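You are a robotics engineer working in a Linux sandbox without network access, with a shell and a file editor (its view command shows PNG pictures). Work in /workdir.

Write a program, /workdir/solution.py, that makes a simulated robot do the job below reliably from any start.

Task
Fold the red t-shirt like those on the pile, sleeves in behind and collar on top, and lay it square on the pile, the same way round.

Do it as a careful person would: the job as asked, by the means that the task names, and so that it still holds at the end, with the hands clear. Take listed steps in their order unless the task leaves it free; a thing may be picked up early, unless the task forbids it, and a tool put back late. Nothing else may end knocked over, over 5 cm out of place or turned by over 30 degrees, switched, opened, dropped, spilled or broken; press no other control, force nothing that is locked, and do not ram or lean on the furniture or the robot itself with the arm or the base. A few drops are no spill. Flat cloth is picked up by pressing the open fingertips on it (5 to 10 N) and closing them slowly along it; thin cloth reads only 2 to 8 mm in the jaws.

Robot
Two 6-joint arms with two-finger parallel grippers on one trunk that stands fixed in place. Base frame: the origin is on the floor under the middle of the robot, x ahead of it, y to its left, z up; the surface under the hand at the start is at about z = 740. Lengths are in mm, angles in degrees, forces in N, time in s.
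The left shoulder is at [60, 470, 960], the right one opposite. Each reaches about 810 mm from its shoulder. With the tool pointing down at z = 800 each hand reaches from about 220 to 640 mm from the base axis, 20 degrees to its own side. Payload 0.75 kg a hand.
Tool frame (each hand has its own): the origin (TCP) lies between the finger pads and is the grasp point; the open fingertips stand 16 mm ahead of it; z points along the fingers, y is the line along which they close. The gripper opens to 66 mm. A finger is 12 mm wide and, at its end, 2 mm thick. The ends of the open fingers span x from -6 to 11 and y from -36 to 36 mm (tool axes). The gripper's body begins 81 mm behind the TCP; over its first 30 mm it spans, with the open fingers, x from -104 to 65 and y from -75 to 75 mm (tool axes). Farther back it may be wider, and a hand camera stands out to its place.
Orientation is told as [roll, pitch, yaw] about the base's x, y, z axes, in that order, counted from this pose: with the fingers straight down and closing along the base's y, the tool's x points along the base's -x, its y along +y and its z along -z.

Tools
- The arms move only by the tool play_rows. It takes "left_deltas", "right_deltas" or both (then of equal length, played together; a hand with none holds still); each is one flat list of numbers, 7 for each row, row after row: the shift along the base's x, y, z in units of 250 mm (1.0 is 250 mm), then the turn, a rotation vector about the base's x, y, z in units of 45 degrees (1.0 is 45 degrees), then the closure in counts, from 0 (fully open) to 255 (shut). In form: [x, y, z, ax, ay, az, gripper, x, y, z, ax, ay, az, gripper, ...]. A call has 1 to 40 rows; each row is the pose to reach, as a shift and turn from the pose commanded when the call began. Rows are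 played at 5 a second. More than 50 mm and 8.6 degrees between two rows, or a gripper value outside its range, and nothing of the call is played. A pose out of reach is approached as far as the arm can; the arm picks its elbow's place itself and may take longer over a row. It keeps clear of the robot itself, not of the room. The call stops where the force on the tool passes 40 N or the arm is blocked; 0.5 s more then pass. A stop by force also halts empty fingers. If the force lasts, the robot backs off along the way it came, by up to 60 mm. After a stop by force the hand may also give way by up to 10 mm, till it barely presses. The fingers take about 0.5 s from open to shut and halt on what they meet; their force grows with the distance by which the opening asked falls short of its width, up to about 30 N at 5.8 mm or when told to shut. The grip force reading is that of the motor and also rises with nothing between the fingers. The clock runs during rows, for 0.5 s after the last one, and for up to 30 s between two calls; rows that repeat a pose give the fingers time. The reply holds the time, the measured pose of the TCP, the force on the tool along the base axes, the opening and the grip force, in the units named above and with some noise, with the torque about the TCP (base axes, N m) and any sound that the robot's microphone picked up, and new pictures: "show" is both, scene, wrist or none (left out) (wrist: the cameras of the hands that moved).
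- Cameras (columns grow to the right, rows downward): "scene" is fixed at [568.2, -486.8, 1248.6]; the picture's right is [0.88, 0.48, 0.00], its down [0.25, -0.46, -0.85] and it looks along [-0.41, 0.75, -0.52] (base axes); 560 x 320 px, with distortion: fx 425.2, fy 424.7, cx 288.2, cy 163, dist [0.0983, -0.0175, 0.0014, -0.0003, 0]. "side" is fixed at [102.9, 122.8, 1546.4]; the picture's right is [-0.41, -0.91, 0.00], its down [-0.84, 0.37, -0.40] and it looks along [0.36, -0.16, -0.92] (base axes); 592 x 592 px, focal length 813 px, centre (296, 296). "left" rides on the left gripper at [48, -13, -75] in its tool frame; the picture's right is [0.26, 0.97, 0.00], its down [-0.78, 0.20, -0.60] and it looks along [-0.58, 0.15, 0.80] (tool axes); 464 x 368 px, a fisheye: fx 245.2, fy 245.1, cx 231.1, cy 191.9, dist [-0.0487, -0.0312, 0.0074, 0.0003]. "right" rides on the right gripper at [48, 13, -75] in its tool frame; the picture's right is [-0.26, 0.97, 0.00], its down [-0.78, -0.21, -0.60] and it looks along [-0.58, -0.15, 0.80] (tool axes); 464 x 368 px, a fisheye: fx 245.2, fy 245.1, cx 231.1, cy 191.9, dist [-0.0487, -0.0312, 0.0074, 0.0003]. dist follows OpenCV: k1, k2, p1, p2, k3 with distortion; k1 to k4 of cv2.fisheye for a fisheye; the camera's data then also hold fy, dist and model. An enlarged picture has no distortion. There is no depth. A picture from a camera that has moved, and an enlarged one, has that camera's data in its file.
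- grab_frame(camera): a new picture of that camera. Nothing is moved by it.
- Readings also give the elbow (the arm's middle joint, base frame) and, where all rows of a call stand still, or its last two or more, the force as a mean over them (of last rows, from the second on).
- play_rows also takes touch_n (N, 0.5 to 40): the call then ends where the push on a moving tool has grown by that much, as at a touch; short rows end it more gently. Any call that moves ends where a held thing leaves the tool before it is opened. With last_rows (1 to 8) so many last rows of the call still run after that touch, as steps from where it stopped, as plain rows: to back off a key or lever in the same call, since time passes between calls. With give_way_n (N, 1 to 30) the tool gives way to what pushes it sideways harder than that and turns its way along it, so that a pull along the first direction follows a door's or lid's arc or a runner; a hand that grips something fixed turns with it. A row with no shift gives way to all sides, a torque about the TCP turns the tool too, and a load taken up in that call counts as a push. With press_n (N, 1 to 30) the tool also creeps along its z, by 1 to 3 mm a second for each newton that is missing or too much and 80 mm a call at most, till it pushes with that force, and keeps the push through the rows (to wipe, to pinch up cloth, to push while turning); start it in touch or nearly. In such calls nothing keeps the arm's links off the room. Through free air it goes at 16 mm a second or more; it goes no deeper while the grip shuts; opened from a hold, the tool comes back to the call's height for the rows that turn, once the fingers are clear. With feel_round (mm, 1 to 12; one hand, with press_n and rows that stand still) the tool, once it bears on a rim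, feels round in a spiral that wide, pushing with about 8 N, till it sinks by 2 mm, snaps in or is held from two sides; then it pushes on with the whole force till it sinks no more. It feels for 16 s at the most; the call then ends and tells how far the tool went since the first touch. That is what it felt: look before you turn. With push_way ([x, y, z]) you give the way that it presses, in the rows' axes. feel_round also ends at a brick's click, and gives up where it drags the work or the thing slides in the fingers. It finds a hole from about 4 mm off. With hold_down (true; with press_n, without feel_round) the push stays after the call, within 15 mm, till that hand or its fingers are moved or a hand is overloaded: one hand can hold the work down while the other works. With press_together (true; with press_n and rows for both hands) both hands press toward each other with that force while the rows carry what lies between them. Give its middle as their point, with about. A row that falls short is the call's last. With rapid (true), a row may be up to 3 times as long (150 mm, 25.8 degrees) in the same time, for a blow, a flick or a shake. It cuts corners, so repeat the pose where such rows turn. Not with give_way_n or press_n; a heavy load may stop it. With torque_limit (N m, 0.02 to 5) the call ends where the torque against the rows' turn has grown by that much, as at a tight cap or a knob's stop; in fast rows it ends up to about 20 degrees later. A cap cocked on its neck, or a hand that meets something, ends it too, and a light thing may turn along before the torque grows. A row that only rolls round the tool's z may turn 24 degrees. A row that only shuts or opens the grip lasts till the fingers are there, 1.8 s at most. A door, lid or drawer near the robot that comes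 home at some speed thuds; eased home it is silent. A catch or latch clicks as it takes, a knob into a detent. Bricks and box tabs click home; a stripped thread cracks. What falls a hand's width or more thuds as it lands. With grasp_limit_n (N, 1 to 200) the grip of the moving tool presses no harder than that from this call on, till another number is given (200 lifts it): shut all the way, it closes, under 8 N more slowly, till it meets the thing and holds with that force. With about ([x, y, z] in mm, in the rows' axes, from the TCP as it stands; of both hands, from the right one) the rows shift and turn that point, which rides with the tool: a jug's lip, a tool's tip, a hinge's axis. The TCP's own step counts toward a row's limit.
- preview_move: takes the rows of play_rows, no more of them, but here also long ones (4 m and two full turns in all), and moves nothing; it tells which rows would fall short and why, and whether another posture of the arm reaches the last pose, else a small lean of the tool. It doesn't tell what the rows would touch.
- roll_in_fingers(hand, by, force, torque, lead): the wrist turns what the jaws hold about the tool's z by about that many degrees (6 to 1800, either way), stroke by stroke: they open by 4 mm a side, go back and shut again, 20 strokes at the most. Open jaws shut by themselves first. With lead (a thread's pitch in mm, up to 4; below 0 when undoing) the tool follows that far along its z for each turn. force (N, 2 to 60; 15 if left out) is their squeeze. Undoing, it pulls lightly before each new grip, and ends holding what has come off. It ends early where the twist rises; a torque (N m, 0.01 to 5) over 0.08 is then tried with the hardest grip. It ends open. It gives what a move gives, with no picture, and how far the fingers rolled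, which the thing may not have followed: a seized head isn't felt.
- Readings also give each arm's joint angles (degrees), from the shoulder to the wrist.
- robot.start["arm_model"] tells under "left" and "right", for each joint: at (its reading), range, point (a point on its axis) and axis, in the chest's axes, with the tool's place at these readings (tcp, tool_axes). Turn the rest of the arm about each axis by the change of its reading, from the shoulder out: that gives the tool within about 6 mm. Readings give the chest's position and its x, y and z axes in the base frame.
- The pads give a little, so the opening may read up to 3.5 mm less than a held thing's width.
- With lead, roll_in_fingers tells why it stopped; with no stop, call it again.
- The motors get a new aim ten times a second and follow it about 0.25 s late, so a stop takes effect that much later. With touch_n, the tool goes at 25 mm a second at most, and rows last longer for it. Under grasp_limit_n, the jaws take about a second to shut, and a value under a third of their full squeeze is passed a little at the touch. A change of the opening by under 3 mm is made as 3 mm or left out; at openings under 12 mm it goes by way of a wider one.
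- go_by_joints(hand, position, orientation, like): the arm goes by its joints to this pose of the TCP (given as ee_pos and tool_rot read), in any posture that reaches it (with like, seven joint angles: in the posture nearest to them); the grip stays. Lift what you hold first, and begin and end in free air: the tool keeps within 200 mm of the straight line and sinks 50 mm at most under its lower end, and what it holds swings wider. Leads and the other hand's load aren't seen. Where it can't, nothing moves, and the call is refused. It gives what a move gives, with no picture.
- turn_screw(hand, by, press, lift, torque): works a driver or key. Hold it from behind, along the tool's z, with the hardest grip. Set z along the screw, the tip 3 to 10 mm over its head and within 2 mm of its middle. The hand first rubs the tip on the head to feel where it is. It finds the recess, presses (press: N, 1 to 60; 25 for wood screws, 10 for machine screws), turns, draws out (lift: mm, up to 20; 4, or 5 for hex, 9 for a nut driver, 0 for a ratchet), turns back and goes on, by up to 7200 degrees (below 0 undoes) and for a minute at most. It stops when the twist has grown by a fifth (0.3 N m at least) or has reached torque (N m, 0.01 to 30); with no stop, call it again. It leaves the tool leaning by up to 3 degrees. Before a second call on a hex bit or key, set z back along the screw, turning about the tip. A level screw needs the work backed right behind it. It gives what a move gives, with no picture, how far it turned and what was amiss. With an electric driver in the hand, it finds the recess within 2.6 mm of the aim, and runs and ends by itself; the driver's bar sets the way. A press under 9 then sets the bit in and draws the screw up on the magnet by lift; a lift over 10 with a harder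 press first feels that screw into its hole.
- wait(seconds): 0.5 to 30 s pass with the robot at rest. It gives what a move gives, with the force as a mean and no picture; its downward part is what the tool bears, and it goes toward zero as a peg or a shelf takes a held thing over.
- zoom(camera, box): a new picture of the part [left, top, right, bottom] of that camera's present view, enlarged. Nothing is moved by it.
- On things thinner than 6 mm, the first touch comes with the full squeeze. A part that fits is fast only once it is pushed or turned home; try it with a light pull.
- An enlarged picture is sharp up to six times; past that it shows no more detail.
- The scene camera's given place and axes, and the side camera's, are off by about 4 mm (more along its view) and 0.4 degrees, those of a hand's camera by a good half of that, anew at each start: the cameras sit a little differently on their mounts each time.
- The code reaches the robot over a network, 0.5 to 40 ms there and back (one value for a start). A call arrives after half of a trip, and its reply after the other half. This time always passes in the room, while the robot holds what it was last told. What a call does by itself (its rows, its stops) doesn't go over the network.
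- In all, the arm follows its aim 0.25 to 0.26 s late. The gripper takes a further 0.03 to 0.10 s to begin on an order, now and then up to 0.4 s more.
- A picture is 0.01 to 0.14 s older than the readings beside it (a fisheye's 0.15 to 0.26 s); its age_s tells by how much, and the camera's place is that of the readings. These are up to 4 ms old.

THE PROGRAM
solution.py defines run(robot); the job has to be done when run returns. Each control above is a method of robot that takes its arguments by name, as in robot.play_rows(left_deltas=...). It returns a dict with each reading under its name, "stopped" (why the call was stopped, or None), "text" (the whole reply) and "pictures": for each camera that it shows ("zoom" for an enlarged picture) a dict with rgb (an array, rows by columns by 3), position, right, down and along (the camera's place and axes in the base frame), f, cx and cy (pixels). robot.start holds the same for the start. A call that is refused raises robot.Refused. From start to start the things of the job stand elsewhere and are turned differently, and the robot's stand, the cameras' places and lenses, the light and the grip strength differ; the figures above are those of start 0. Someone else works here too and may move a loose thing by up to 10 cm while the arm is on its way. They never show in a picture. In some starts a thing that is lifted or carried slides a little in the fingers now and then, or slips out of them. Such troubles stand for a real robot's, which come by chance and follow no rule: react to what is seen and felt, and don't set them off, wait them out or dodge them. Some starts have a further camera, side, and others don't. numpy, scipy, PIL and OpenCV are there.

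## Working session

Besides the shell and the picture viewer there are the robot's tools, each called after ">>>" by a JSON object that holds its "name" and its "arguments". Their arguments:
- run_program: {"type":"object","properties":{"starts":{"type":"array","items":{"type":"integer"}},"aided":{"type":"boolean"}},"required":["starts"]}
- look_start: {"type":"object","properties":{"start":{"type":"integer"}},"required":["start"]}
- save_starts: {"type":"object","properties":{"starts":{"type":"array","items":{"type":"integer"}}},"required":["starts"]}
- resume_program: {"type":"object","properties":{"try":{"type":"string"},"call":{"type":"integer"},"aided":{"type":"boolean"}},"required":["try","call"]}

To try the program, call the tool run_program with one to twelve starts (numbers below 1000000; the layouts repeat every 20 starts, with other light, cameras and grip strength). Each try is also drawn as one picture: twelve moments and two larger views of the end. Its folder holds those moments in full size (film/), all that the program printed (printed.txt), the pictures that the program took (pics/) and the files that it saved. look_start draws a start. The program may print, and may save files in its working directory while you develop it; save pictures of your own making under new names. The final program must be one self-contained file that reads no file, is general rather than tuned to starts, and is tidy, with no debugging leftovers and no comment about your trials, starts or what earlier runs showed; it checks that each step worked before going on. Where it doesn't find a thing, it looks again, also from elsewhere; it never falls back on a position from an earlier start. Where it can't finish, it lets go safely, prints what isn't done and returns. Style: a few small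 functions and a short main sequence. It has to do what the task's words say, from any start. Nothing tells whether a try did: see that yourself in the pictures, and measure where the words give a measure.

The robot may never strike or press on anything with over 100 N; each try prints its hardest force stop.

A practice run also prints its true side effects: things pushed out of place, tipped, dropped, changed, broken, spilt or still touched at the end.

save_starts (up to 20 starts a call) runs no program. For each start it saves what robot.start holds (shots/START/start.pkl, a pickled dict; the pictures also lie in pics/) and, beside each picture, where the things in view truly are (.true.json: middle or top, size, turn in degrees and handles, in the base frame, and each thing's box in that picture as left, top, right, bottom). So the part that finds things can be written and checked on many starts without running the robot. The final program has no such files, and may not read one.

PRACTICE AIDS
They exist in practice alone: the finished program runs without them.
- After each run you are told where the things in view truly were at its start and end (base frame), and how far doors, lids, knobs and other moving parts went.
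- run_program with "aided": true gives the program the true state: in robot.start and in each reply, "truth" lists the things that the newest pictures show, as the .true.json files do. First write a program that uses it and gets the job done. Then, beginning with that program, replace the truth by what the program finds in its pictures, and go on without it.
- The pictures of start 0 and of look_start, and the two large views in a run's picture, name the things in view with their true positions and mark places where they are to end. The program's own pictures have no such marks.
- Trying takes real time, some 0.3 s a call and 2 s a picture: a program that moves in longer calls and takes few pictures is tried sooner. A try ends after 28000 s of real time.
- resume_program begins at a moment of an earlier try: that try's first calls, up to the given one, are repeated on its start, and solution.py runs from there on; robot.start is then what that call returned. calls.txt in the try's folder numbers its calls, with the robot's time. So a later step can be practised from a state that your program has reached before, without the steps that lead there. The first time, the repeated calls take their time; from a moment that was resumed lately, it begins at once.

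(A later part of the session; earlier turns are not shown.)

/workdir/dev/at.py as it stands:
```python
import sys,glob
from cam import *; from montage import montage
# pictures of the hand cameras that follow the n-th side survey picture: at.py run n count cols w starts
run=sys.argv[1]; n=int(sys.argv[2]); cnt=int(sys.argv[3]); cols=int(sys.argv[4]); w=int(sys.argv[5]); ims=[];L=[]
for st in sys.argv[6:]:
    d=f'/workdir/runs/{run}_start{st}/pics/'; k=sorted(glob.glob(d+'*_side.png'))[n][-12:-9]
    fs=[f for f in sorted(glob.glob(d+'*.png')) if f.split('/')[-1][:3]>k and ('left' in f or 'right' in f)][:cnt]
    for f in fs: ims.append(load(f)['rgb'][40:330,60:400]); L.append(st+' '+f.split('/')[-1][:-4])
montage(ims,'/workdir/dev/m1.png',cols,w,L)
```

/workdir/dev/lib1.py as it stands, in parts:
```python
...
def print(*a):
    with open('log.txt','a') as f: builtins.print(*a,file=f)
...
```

View /workdir/dev/m2.png

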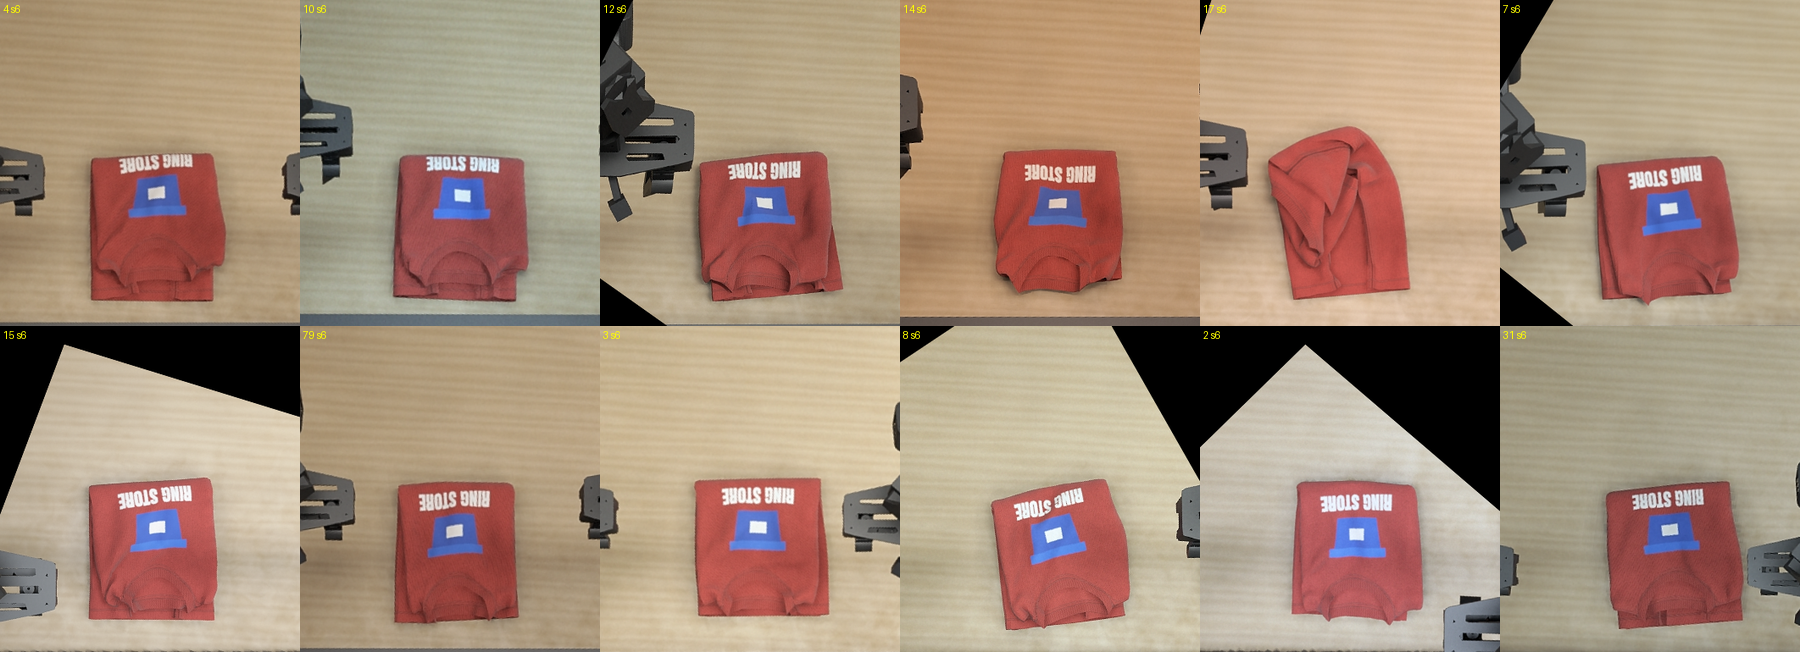

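View /workdir/dev/m1.png

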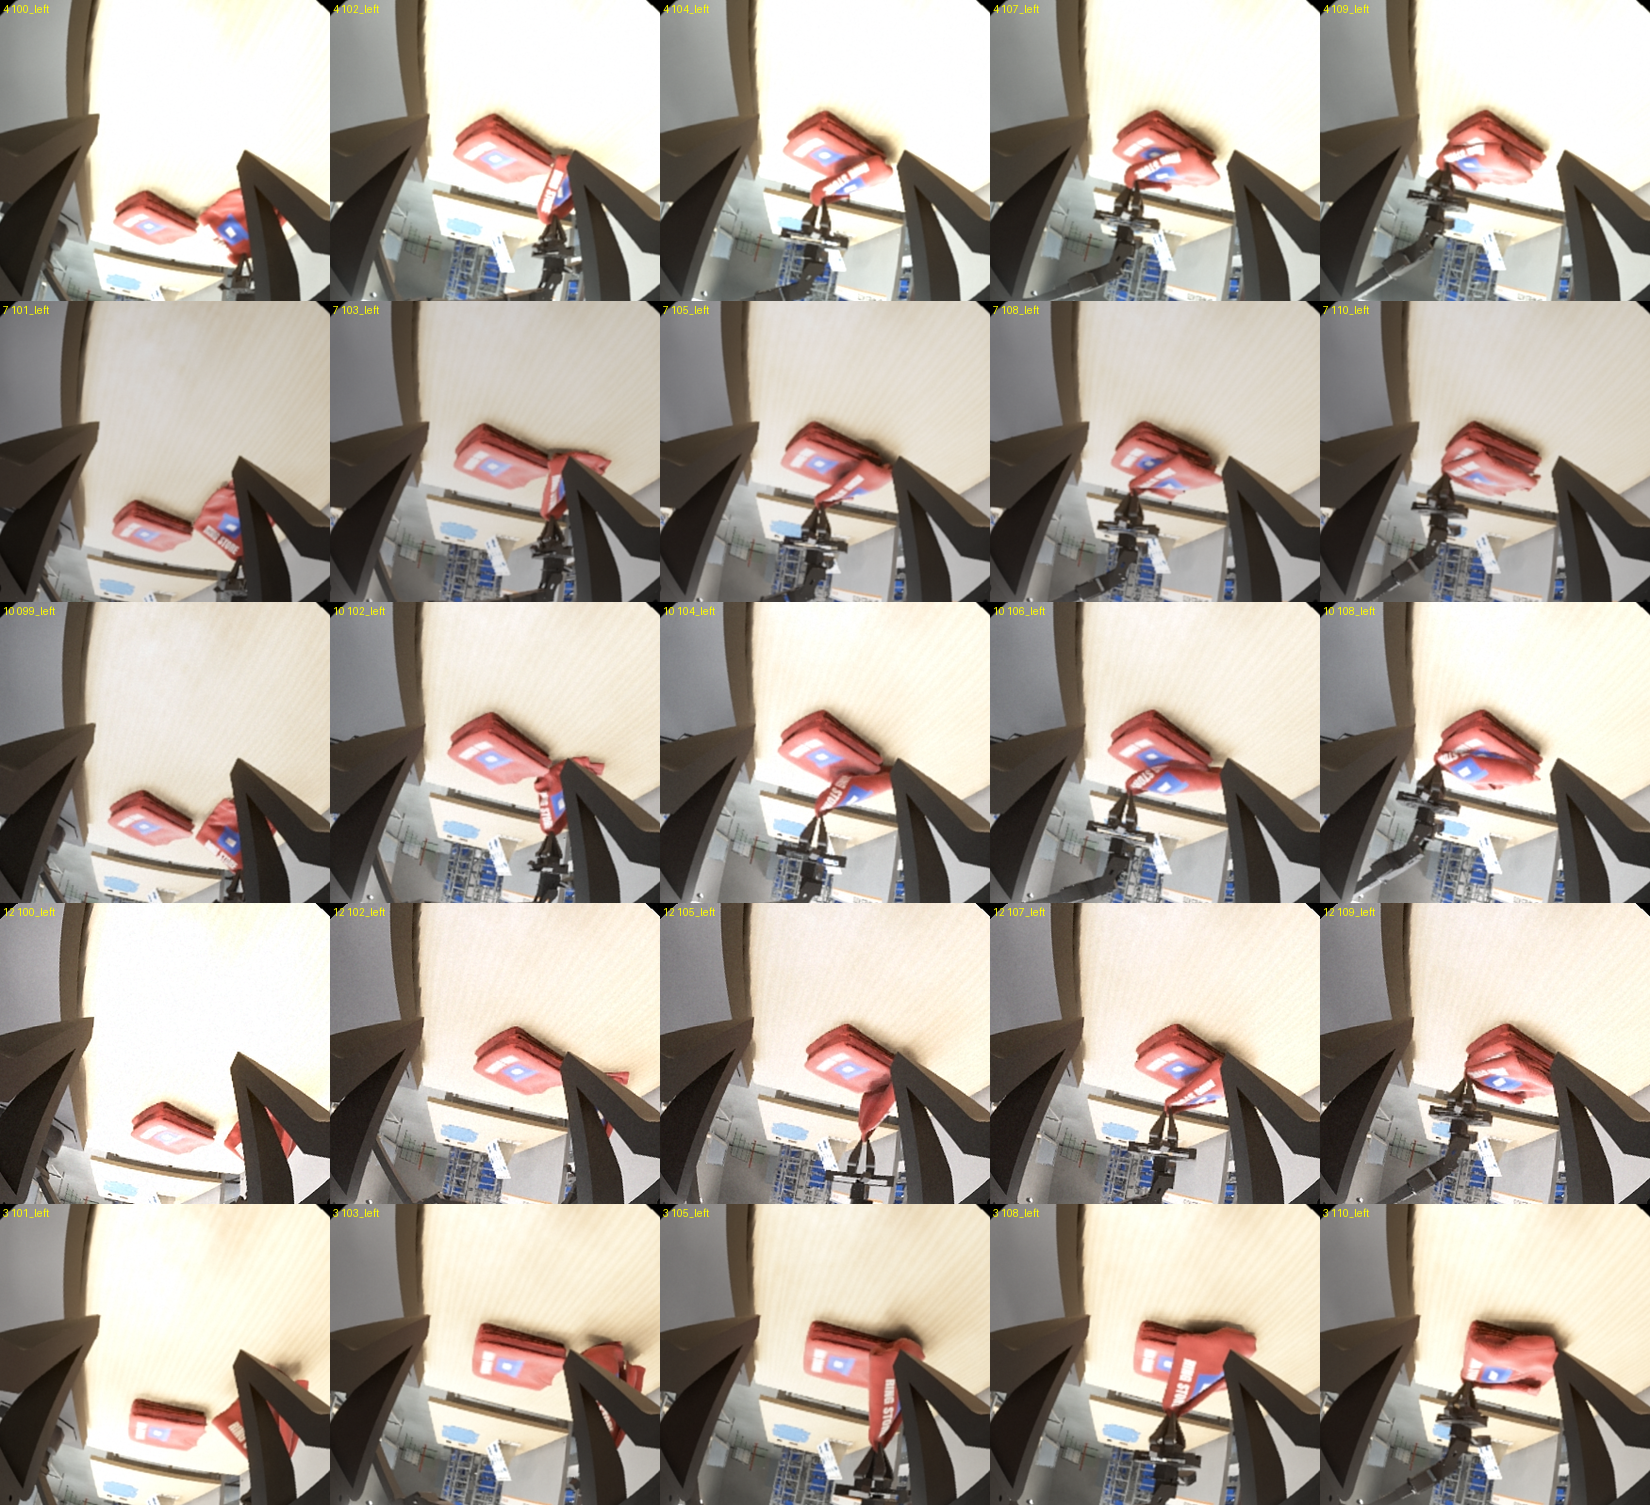

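```bash
cd /workdir/dev; S="4 10 12 14 17 7 15 79 3 8 2 31"; python3 at.py 014 5 2 6 300 $S; cd ../runs; awk '/^survey/{n++} n==5' 014_start17/log.txt | grep -v TRUE | cut -c1-170; for s in $S; do echo -n "$s: "; awk '/^survey/{n++} n==5' 014_start$s/log.txt | grep "^pinch" | sed 's/pinch//' | tr -s ' ' | tr '\n' ';'; echo; done
```

```text
survey [192.5 -12.9  -0.6] {'right': array([96.8, 89.9]), 'left': array([87.2, 95.5])} None seen 0.96
  pinch_once:526 t=66.0/372 l aim=[601.   71.8 783.5 123.  -15.9  39.2] lag=[-5.4  2.1 -4.6] F=[-4.4, 1.9, 1.1] gap=51.4
  pinch_once:526 t=66.0/372 r aim=[ 601.1 -101.4  783.5 -123.   -11.3  -32. ] lag=[-3.2  1.2 -1.1] F=[-0.5, 0.4, 0.6] gap=50.5
  pinch_once:534 t=67.3/379 l aim=[615.1  72.8 760.5 123.  -15.9  39.2] lag=[-7.1  1.7 -4.6] F=[-4.9, 2.0, 2.8] gap=51.4
  pinch_once:534 t=67.3/379 r aim=[ 600.7  -93.7  760.5 -123.   -11.3  -32. ] lag=[-2.3 -5.4 -3.1] F=[-2.5, -1.2, 2.5] gap=50.5
  pinch_once:534 t=68.3/388 l aim=[616.8  73.2 737.5 123.  -15.9  39.2] lag=[ 0.9  1.  10.2] F=[-5.9, 6.8, 12.6] gap=50.5
  pinch_once:534 t=68.3/388 r aim=[ 599.8  -87.1  737.5 -123.   -11.3  -32. ] lag=[-0.4 -8.7 -0.1] F=[-9.6, -7.8, 6.8] gap=50.4
  pinch_once:537 t=70.0/415 l aim=[602.2  63.7 734.7 123.  -15.9  39.2] lag=[12.   8.  12.2] F=[3.9, 0.4, 6.9] gap=0.9
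  pinch_once:537 t=70.0/415 r aim=[ 585.3  -77.7  734.7 -123.   -11.3  -32. ] lag=[ 7.8 -8.   2.3] F=[6.3, 2.5, 5.2] gap=2.5
  pinch_once:538 t=70.9/427 l aim=[595.2  65.5 751.  123.  -15.9  39.2] lag=[ 3.5  7.7 -3.8] F=[6.0, -2.3, 2.1] gap=0.8
  pinch_once:538 t=70.9/427 r aim=[ 583.   -83.   751.  -123.   -11.3  -32. ] lag=[ -2.8  -5.8 -13.1] F=[6.4, 4.1, -1.6] gap=1.2
pinch left 0.8 shift [8.7 3.1] lean [-15.9  39.2] skew [1.3 0.8 1.7]
pinch right 1.2 shift [-3.6  8.9] lean [-11.3 -32. ] skew [ 5.1  0.1 -5.3]
  let_go:560 t=73.5/452 l aim=[616.1  79.1 799.  123.    0.    0. ] lag=[ -8.6   5.5 -25.9] F=[0.4, 0.1, -2.6] gap=20.8
  pinch_once:526 t=76.0/472 l aim=[599.9  71.1 785.3 123.  -15.1  43.5] lag=[-5.4 -0.3 -3.7] F=[-2.1, 1.2, 1.3] gap=55.5
  pinch_once:534 t=77.3/485 l aim=[605.7  85.4 762.3 123.  -15.1  43.5] lag=[-6.4  0.1 -2.2] F=[-3.1, 0.7, 2.0] gap=55.5
  pinch_once:534 t=78.2/493 l aim=[606.7  85.  739.3 123.  -15.1  43.5] lag=[-2.5  0.5 10.5] F=[-11.5, 8.1, 13.9] gap=54.4
  pinch_once:537 t=80.0/513 l aim=[590.6  74.5 735.1 123.  -15.1  43.5] lag=[17.9 15.2  8.7] F=[9.6, -1.1, 5.7] gap=0.0
  pinch_once:538 t=80.9/525 l aim=[584.2  74.6 751.  123.  -15.1  43.5] lag=[10.  16.9 -7.5] F=[6.5, -0.9, 1.4] gap=0.0
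pinch left 0.0 shift [ 0.4 14. ] lean [-15.1  43.5] skew [1.3 0.8 1.7]
  pinch_once:526 t=82.6/542 l aim=[599.4  70.7 782.7 123.  -15.8  33.5] lag=[-0.6  7.8 -4. ] F=[-3.5, 1.8, 1.2] gap=62.2
  pinch_once:534 t=84.0/555 l aim=[606.5  71.9 759.7 123.  -15.8  33.5] lag=[-5.4  4.9 -4.3] F=[-4.4, 3.1, 1.4] gap=62.2
  pinch_once:534 t=84.9/564 l aim=[611.2  74.8 736.7 123.  -15.8  33.5] lag=[-3.4  0.9 11.1] F=[-14.2, 8.7, 14.4] gap=61.3
  pinch_once:537 t=86.6/580 l aim=[593.1  63.  734.5 123.  -15.8  33.5] lag=[14.3  7.7 12.4] F=[5.5, -1.0, 7.8] gap=6.9
  pinch_once:538 t=87.5/591 l aim=[587.7  67.9 751.  123.  -15.8  33.5] lag=[ 2.7  5.8 -3.8] F=[6.2, -2.2, 3.3] gap=6.8
pinch left 6.8 shift [6.4 8.9] lean [-15.8  33.5] skew [1.3 0.8 1.7]
  fold:583 t=89.2/613 l aim=[632.5  67.2 759.  123.    0.    0. ] lag=[-8.7  4.8 -5.4] F=[2.1, -1.5, 0.0] gap=4.0
  fold:583 t=89.2/613 r aim=[ 629.2  -82.6  759.  -123.     0.     0. ] lag=[-7.  -7.7 -6.9] F=[-0.6, 0.1, -0.2] gap=1.1
   >> stopped in row 3 (right hand): the held thing left the tool; the commanded pose is now the measured one ['stopped in row 3 (right hand): the held thing left the too
  fold:583 t=89.9/622 l aim=[632.5  67.2 759.  123.    0.    0. ] lag=[-2.2  1.1 -6.7] F=[6.1, -4.2, -2.0] gap=4.0
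  fold:583 t=89.9/622 r aim=[ 629.2  -82.6  759.  -123.     0.     0. ] lag=[-0.  -2.8 -0.8] F=[-4.5, -3.0, 1.2] gap=1.1
  fold:584 t=94.9/671 l aim=[284.2  60.4 773.   57.8   0.   15. ] lag=[ 6.9  0.4 12.6] F=[1.5, -1.0, 0.1] gap=3.4
  fold:584 t=94.9/671 r aim=[274.1 -89.5 773.  -56.2   0.  -15. ] lag=[ 7.5  0.7 14.9] F=[0.1, 0.5, 1.1] gap=1.1
  let_go:560 t=101.7/723 l aim=[263.9  73.2 881.   57.8   0.    0. ] lag=[1.3 2.9 1.2] F=[0.0, 1.0, -1.3] gap=23.6
  let_go:560 t=101.7/723 r aim=[ 254.2 -102.9  881.   -56.2    0.     0. ] lag=[ 5.7 -6.3  0.7] F=[0.7, 0.1, -2.0] gap=21.0
  survey:424 t=104.0/730 l aim=[ 300.  200. 1010.    0.    0.    0.] lag=[ 1.3 -2.9  4.9] F=[0.3, -0.4, -2.2] gap=66.0
  survey:424 t=104.0/730 r aim=[ 300. -200. 1010.    0.    0.    0.] lag=[2.3 2.9 4.4] F=[-0.1, 0.8, -1.3] gap=65.5
4:  left 3.0 shift [ -2.7 -12.6] lean [-12.5 33.9] skew [-1.6 1.9 3.9]; right 2.5 shift [-4. -0.3] lean [-14.7 -37.3] skew [-0.3 0.3 -0.8];
10:  left 2.3 shift [-1.7 1.1] lean [-15.9 39.2] skew [0.9 1.6 2. ]; right 2.5 shift [-6.9 0.6] lean [ -9.8 -29.7] skew [-2. 1.9 2.8];
12:  left 2.7 shift [ 7.8 -2.5] lean [-17.7 41.9] skew [ 4.3 0.1 -0.5]; right 3.8 shift [-1.3 -4.7] lean [-17.7 -41.9] skew [-3. -0.6 4. ];
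14:  left 3.9 shift [ 4.8 -5.6] lean [-11.1 31.8] skew [-5.2 -0.8 2.7]; right 3.9 shift [ 5.8 -7.2] lean [ -9.2 -28.9] skew [-5.3 -0.5 7.1];
17:  left 0.8 shift [8.7 3.1] lean [-15.9 39.2] skew [1.3 0.8 1.7]; right 1.2 shift [-3.6 8.9] lean [-11.3 -32. ] skew [ 5.1 0.1 -5.3]; left 0.0 shift [ 0.4 14. ] lean [-15.1 43.5] skew [1.3 0.8 1.7]; left 6.8 shift [6.4 8.9] lean [-15.8 33.5] skew [1.3 0.8 1.7];
7:  left 3.9 shift [ 0.4 -4. ] lean [-10.6 31. ] skew [-3.6 1.2 0.9]; right 2.8 shift [-4.4 2.3] lean [-17.7 -41.9] skew [-3.1 -1.9 -0.7];
15:  left 4.2 shift [ 1.1 -4.8] lean [-17.1 41. ] skew [ 1.7 -1.5 -1.3]; right 3.0 shift [-1.1 7.5] lean [-17.7 -41.9] skew [ 2.9 -2.8 -5.9];
79:  left 4.0 shift [ 1.2 -1.3] lean [-16.6 40.2] skew [-1.5 -2.5 -5.5]; right 0.0 shift [0.9 0.1] lean [-17.7 -41.9] skew [-1.6 -1.2 -1.5]; right 5.6 shift [-11.2 7.4] lean [-15.1 -43.5] skew [-1.6 -1.2 -1.5];
3:  left 4.2 shift [ 4.9 -7.9] lean [-16.6 40.2] skew [1.8 0. 0.2]; right 3.8 shift [15. -5.4] lean [-13.2 -35. ] skew [-3. 0.2 -0.2];
8:  left 4.0 shift [ -1.8 -14.2] lean [-10.3 30.6] skew [-5.6 -0.4 -0.6]; right 2.9 shift [2.5 3.6] lean [-17.7 -41.9] skew [-4.6 0.3 1.8];
2:  left 4.1 shift [1. 0.7] lean [-17.7 41.9] skew [ 2.1 -2.8 1.1]; right 3.2 shift [-8.5 5.8] lean [-11.1 -31.8] skew [ 5.1 -1.2 -0.4];
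31:  left 2.8 shift [ 1.1 -5.9] lean [-13.4 35.4] skew [-0.4 -0.3 2.2]; right 3.6 shift [-0.1 2.2] lean [-13.7 -35.8] skew [-2.2 1.7 4.1];
```

View /workdir/dev/m1.png

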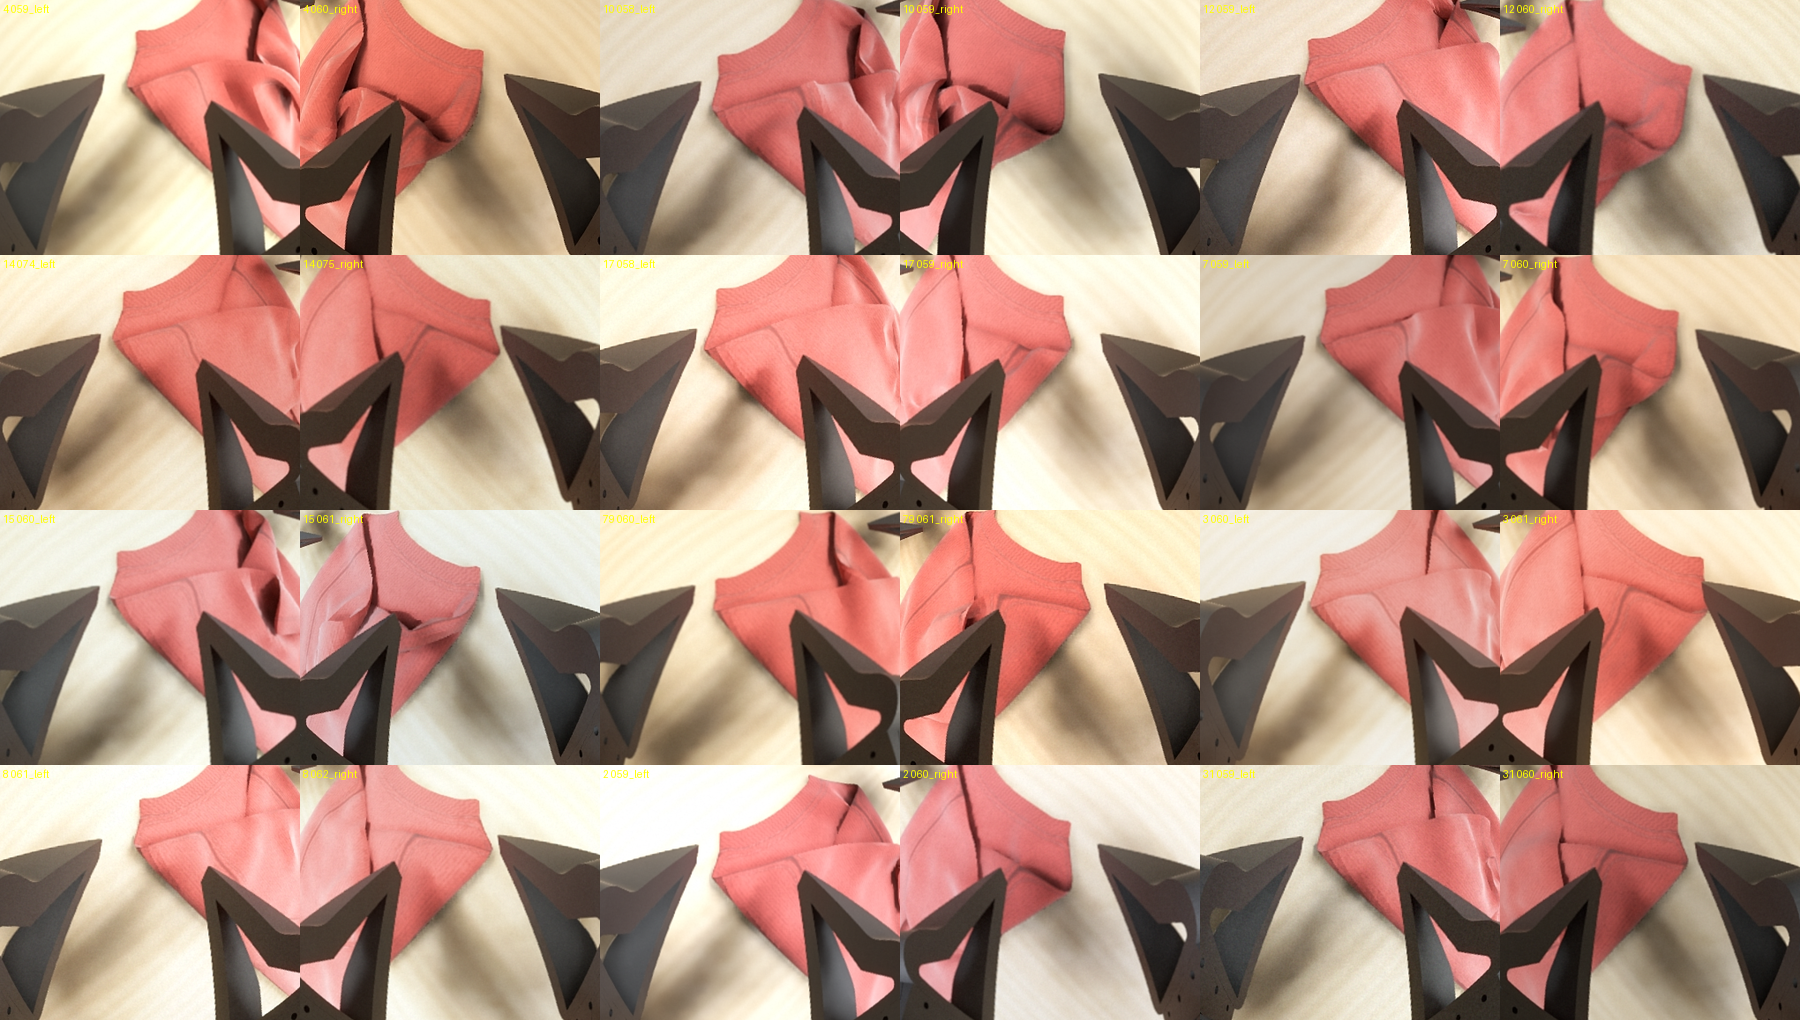

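```bash
cd /workdir/dev; cat > tl.py <<'E'
import sys,re,glob,numpy as np
np.set_printoptions(precision=0,suppress=True)
def nums(s): return np.array([float(x) for x in re.findall(r'-?\d+\.?\d*',s)])
out={}
for run in sys.argv[1:]:
  for f in sorted(glob.glob(f'/workdir/runs/{run}_start*/log.txt')):
    st=f.split('start')[1].split('/')[0]; H={'l':[],'r':[]}; n=0
    for l in open(f):
        if l.startswith('survey'): n+=1
        m=re.match(r'  (pinch\w*|bear_down):\d+ t=\S+ (\w) aim=\[(.*?)\] lag=\[(.*?)\] F=\[(.*?)\] gap=(\S+)',l)
        if m: H[m[2]].append((nums(m[3]),nums(m[4]),nums(m[5]),float(m[6])))
        m=re.match(r'pinch (\w)\w+ ',l)
        if m:
            h=H[m[1]]; k=max(i for i,x in enumerate(h) if x[3]>28); p,c,e=h[k],h[-2],h[-1]; yaw=p[0][3]; s=1 if m[1]=='l' else -1
            if n<5: kind='cuff' if abs(yaw)>15 else 'hem'; side=1 if n>=4 else -1; inward=-side*np.array([-np.sin(np.radians(yaw)),np.cos(np.radians(yaw))])
            elif n==5: kind='shoulder'; inward=s*np.array([-np.sin(np.radians(yaw)),np.cos(np.radians(yaw))])
            else: kind='tow'; inward=np.array([-np.sin(np.radians(yaw)),np.cos(np.radians(yaw))])
            out.setdefault(kind,[]).append((e[3],f"{run[1:]}/{st}{m[1]} g{e[3]:.1f} Fz{p[2][2]:.0f} z{p[0][2]+p[1][2]-741:.0f} lag{p[1][:2]@inward:.0f}>{c[1][:2]@inward:.0f}"))
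            H[m[1]]=[]
for k,v in out.items(): print(k,' | '.join(t for _,t in sorted(v)),'\n')
E
python3 tl.py 013 014
```

```text
cuff 13/15l g0.0 Fz8 z0 lag-3>-1 | 13/3l g0.0 Fz9 z2 lag-1>-11 | 13/8l g0.0 Fz8 z-1 lag-6>-3 | 13/8l g0.0 Fz8 z-2 lag-7>-2 | 13/4l g2.0 Fz8 z0 lag-4>-3 | 13/8l g2.1 Fz11 z-2 lag-2>2 | 14/10r g2.1 Fz6 z1 lag-3>-1 | 13/10r g2.2 Fz8 z1 lag-2>-1 | 13/3l g2.2 Fz11 z4 lag0>1 | 13/4r g2.2 Fz7 z0 lag-2>1 | 13/7l g2.2 Fz10 z1 lag-4>-2 | 13/7r g2.2 Fz10 z1 lag-5>1 | 14/3l g2.2 Fz12 z2 lag-6>2 | 14/4l g2.2 Fz8 z0 lag-2>-1 | 14/4r g2.2 Fz11 z0 lag-4>0 | 13/10l g2.3 Fz11 z1 lag-0>1 | 13/18r g2.3 Fz8 z0 lag-0>2 | 13/2l g2.3 Fz12 z1 lag-3>0 | 13/79r g2.3 Fz12 z-1 lag-9>-3 | 14/8r g2.3 Fz12 z3 lag-3>2 | 13/15l g2.4 Fz8 z2 lag-4>-3 | 13/31l g2.4 Fz9 z-0 lag-4>-1 | 14/15l g2.4 Fz10 z1 lag-4>-1 | 14/17l g2.4 Fz10 z1 lag-7>-2 | 14/17r g2.4 Fz11 z-2 lag-6>0 | 14/31l g2.4 Fz9 z-0 lag-5>-0 | 14/31r g2.4 Fz10 z2 lag-3>0 | 13/2r g2.5 Fz8 z-0 lag-4>0 | 13/8r g2.5 Fz12 z3 lag-2>1 | 13/18l g2.6 Fz11 z4 lag-2>1 | 14/3r g2.6 Fz11 z2 lag-3>2 | 14/79r g2.6 Fz11 z-1 lag-9>-2 | 13/15r g2.7 Fz9 z-1 lag-5>0 | 13/9r g2.7 Fz15 z1 lag-7>1 | 14/10l g2.8 Fz12 z1 lag-3>-1 | 14/14l g2.8 Fz8 z-1 lag4>7 | 14/7l g2.8 Fz10 z0 lag-5>-0 | 14/7r g2.8 Fz10 z1 lag-3>1 | 14/12l g3.0 Fz13 z2 lag-8>-2 | 14/12r g3.0 Fz13 z1 lag-6>0 | 14/2l g3.1 Fz10 z2 lag-4>1 | 14/2r g3.1 Fz8 z-2 lag-6>-1 | 13/31r g3.2 Fz10 z2 lag-3>1 | 13/3r g3.2 Fz10 z2 lag-0>2 | 13/9l g3.2 Fz18 z4 lag-6>2 | 14/79l g3.3 Fz7 z-0 lag-4>-0 | 13/12l g3.4 Fz12 z3 lag-5>0 | 13/79l g3.6 Fz9 z-0 lag-6>-2 | 14/14r g3.6 Fz12 z2 lag-3>2 | 13/12r g4.6 Fz12 z1 lag-6>0 | 14/8l g4.9 Fz11 z-1 lag-4>0 | 14/15r g5.7 Fz6 z-1 lag-1>1 

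hem 13/10l g0.0 Fz10 z0 lag5>-1 | 13/12l g0.0 Fz14 z4 lag5>1 | 13/12r g0.0 Fz10 z2 lag1>0 | 14/14l g0.0 Fz9 z-2 lag1>-2 | 13/10l g1.5 Fz6 z1 lag-0>-1 | 13/12r g1.5 Fz8 z3 lag-4>-6 | 13/31l g1.6 Fz10 z-1 lag8>1 | 14/3l g1.6 Fz11 z4 lag2>-1 | 13/79l g1.7 Fz9 z2 lag4>-6 | 14/79l g1.7 Fz11 z0 lag2>1 | 14/8l g1.7 Fz10 z-5 lag3>1 | 14/12l g1.9 Fz16 z4 lag4>-0 | 14/17r g1.9 Fz6 z-3 lag3>2 | 13/79r g2.0 Fz7 z-2 lag4>0 | 14/10l g2.0 Fz8 z1 lag4>1 | 14/2r g2.0 Fz7 z-2 lag5>-0 | 14/79r g2.0 Fz9 z-2 lag3>0 | 14/7l g2.0 Fz7 z-2 lag4>2 | 14/7r g2.0 Fz16 z5 lag6>0 | 13/15r g2.1 Fz6 z-1 lag3>2 | 13/8l g2.1 Fz10 z-4 lag5>1 | 14/15l g2.1 Fz7 z1 lag1>1 | 13/3l g2.2 Fz15 z4 lag6>-1 | 13/3r g2.2 Fz10 z4 lag2>-0 | 13/7l g2.2 Fz9 z-2 lag7>2 | 13/7r g2.2 Fz12 z4 lag0>-1 | 14/10r g2.2 Fz12 z1 lag8>3 | 14/17l g2.2 Fz8 z0 lag7>1 | 14/2l g2.2 Fz15 z4 lag4>-1 | 14/4l g2.2 Fz9 z-2 lag5>1 | 13/10r g2.3 Fz7 z1 lag4>1 | 13/12l g2.3 Fz13 z4 lag0>-1 | 13/2l g2.3 Fz9 z3 lag2>0 | 13/2r g2.3 Fz13 z-2 lag-0>-2 | 13/15l g2.4 Fz13 z2 lag7>-0 | 13/31r g2.4 Fz12 z2 lag5>-1 | 13/9l g2.4 Fz14 z4 lag1>-2 | 13/9r g2.4 Fz9 z1 lag2>1 | 14/31l g2.4 Fz8 z-0 lag5>1 | 13/4l g2.5 Fz10 z-1 lag8>2 | 13/4r g2.5 Fz9 z0 lag5>1 | 14/14l g2.5 Fz7 z-1 lag-3>-5 | 14/14r g2.5 Fz8 z6 lag1>-2 | 14/4r g2.5 Fz8 z0 lag5>2 | 13/18r g2.6 Fz11 z0 lag8>2 | 14/15r g2.7 Fz6 z0 lag2>1 | 14/3r g2.8 Fz15 z4 lag7>-3 | 13/18l g2.9 Fz17 z6 lag7>-1 | 14/31r g3.2 Fz13 z3 lag6>0 | 13/8r g3.4 Fz20 z8 lag4>-2 | 14/12r g3.8 Fz13 z4 lag6>1 | 14/8r g3.8 Fz18 z8 lag4>-1 

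shoulder 14/17l g0.0 Fz14 z9 lag2>-23 | 14/79r g0.0 Fz19 z11 lag-1>-10 | 14/17l g0.8 Fz13 z7 lag-1>-14 | 14/17r g1.2 Fz7 z-4 lag-4>-11 | 13/9r g1.6 Fz14 z7 lag-3>-8 | 13/15l g1.8 Fz14 z3 lag-5>-11 | 13/15r g2.1 Fz14 z-2 lag-3>-11 | 13/79r g2.3 Fz12 z2 lag-4>-15 | 14/10l g2.3 Fz11 z6 lag2>-15 | 13/10r g2.4 Fz6 z6 lag-6>-11 | 13/18r g2.4 Fz9 z4 lag4>-13 | 13/31l g2.4 Fz11 z2 lag1>-11 | 13/3r g2.4 Fz15 z6 lag1>-11 | 14/10r g2.5 Fz10 z6 lag-3>-17 | 14/4r g2.5 Fz11 z4 lag4>-14 | 13/10l g2.6 Fz17 z5 lag3>-14 | 13/9l g2.7 Fz17 z12 lag-2>-6 | 14/12l g2.7 Fz21 z17 lag-6>-15 | 14/31l g2.8 Fz8 z2 lag-1>-5 | 14/7r g2.8 Fz12 z8 lag-7>-17 | 14/8r g2.9 Fz18 z10 lag-3>-12 | 13/12l g3.0 Fz8 z7 lag-5>-19 | 13/4l g3.0 Fz14 z2 lag-10>-15 | 14/15r g3.0 Fz17 z4 lag-5>-14 | 14/4l g3.0 Fz10 z2 lag-7>-13 | 13/7r g3.1 Fz16 z6 lag1>-14 | 13/2l g3.2 Fz14 z2 lag4>-9 | 13/31r g3.2 Fz17 z7 lag-1>-12 | 13/3l g3.2 Fz13 z5 lag-3>-11 | 14/2r g3.2 Fz10 z-4 lag-1>-10 | 13/79l g3.3 Fz7 z-2 lag0>-13 | 13/12r g3.4 Fz9 z4 lag1>-12 | 13/18l g3.6 Fz7 z10 lag-0>-18 | 14/31r g3.6 Fz14 z8 lag-1>-5 | 14/12r g3.8 Fz10 z6 lag-1>-9 | 14/3r g3.8 Fz13 z8 lag0>-7 | 13/7l g3.9 Fz14 z2 lag-5>-12 | 14/14l g3.9 Fz8 z-2 lag4>-6 | 14/14r g3.9 Fz14 z9 lag-0>-10 | 14/7l g3.9 Fz9 z1 lag-4>-14 | 13/4r g4.0 Fz8 z4 lag4>-11 | 14/79l g4.0 Fz8 z-1 lag-2>-9 | 14/8l g4.0 Fz10 z-4 lag-5>-8 | 14/2l g4.1 Fz10 z6 lag0>-11 | 14/15l g4.2 Fz9 z3 lag0>-9 | 14/3l g4.2 Fz10 z6 lag-2>-14 | 13/2r g4.3 Fz7 z-3 lag-4>-10 | 14/79r g5.6 Fz9 z5 lag-1>-15 | 14/17l g6.8 Fz14 z7 lag2>-16 

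tow 13/4r g3.0 Fz11 z10 lag2>-3 | 13/10r g3.2 Fz13 z10 lag1>-3 | 13/15r g3.3 Fz14 z10 lag-1>-7 | 13/15r g4.5 Fz11 z10 lag3>-3 | 13/4r g5.0 Fz9 z10 lag1>-2 | 13/10r g6.0 Fz13 z10 lag-1>-5 | 14/4r g6.0 Fz12 z6 lag-4>-3 | 14/17r g6.1 Fz7 z1 lag-0>-1 | 13/7r g6.2 Fz22 z20 lag2>-10 | 14/7r g6.2 Fz15 z11 lag4>-1 | 13/9r g6.5 Fz11 z7 lag2>0 | 14/10r g6.6 Fz10 z7 lag1>-2 | 14/15r g6.6 Fz8 z4 lag3>2 | 13/3r g6.8 Fz20 z15 lag2>-7 | 14/2r g6.8 Fz11 z1 lag3>4 | 14/31r g7.2 Fz17 z9 lag-6>-4 | 14/79r g7.3 Fz17 z6 lag0>-2 | 13/2r g7.6 Fz16 z1 lag-3>-1 | 14/12r g7.6 Fz13 z10 lag2>-2 | 14/8r g7.6 Fz21 z11 lag-2>-1 | 14/14r g7.8 Fz10 z12 lag-4>-3 | 13/18r g7.9 Fz8 z6 lag1>-11 | 13/31r g8.0 Fz22 z9 lag-1>-3 | 14/3r g8.0 Fz9 z10 lag6>3 
```

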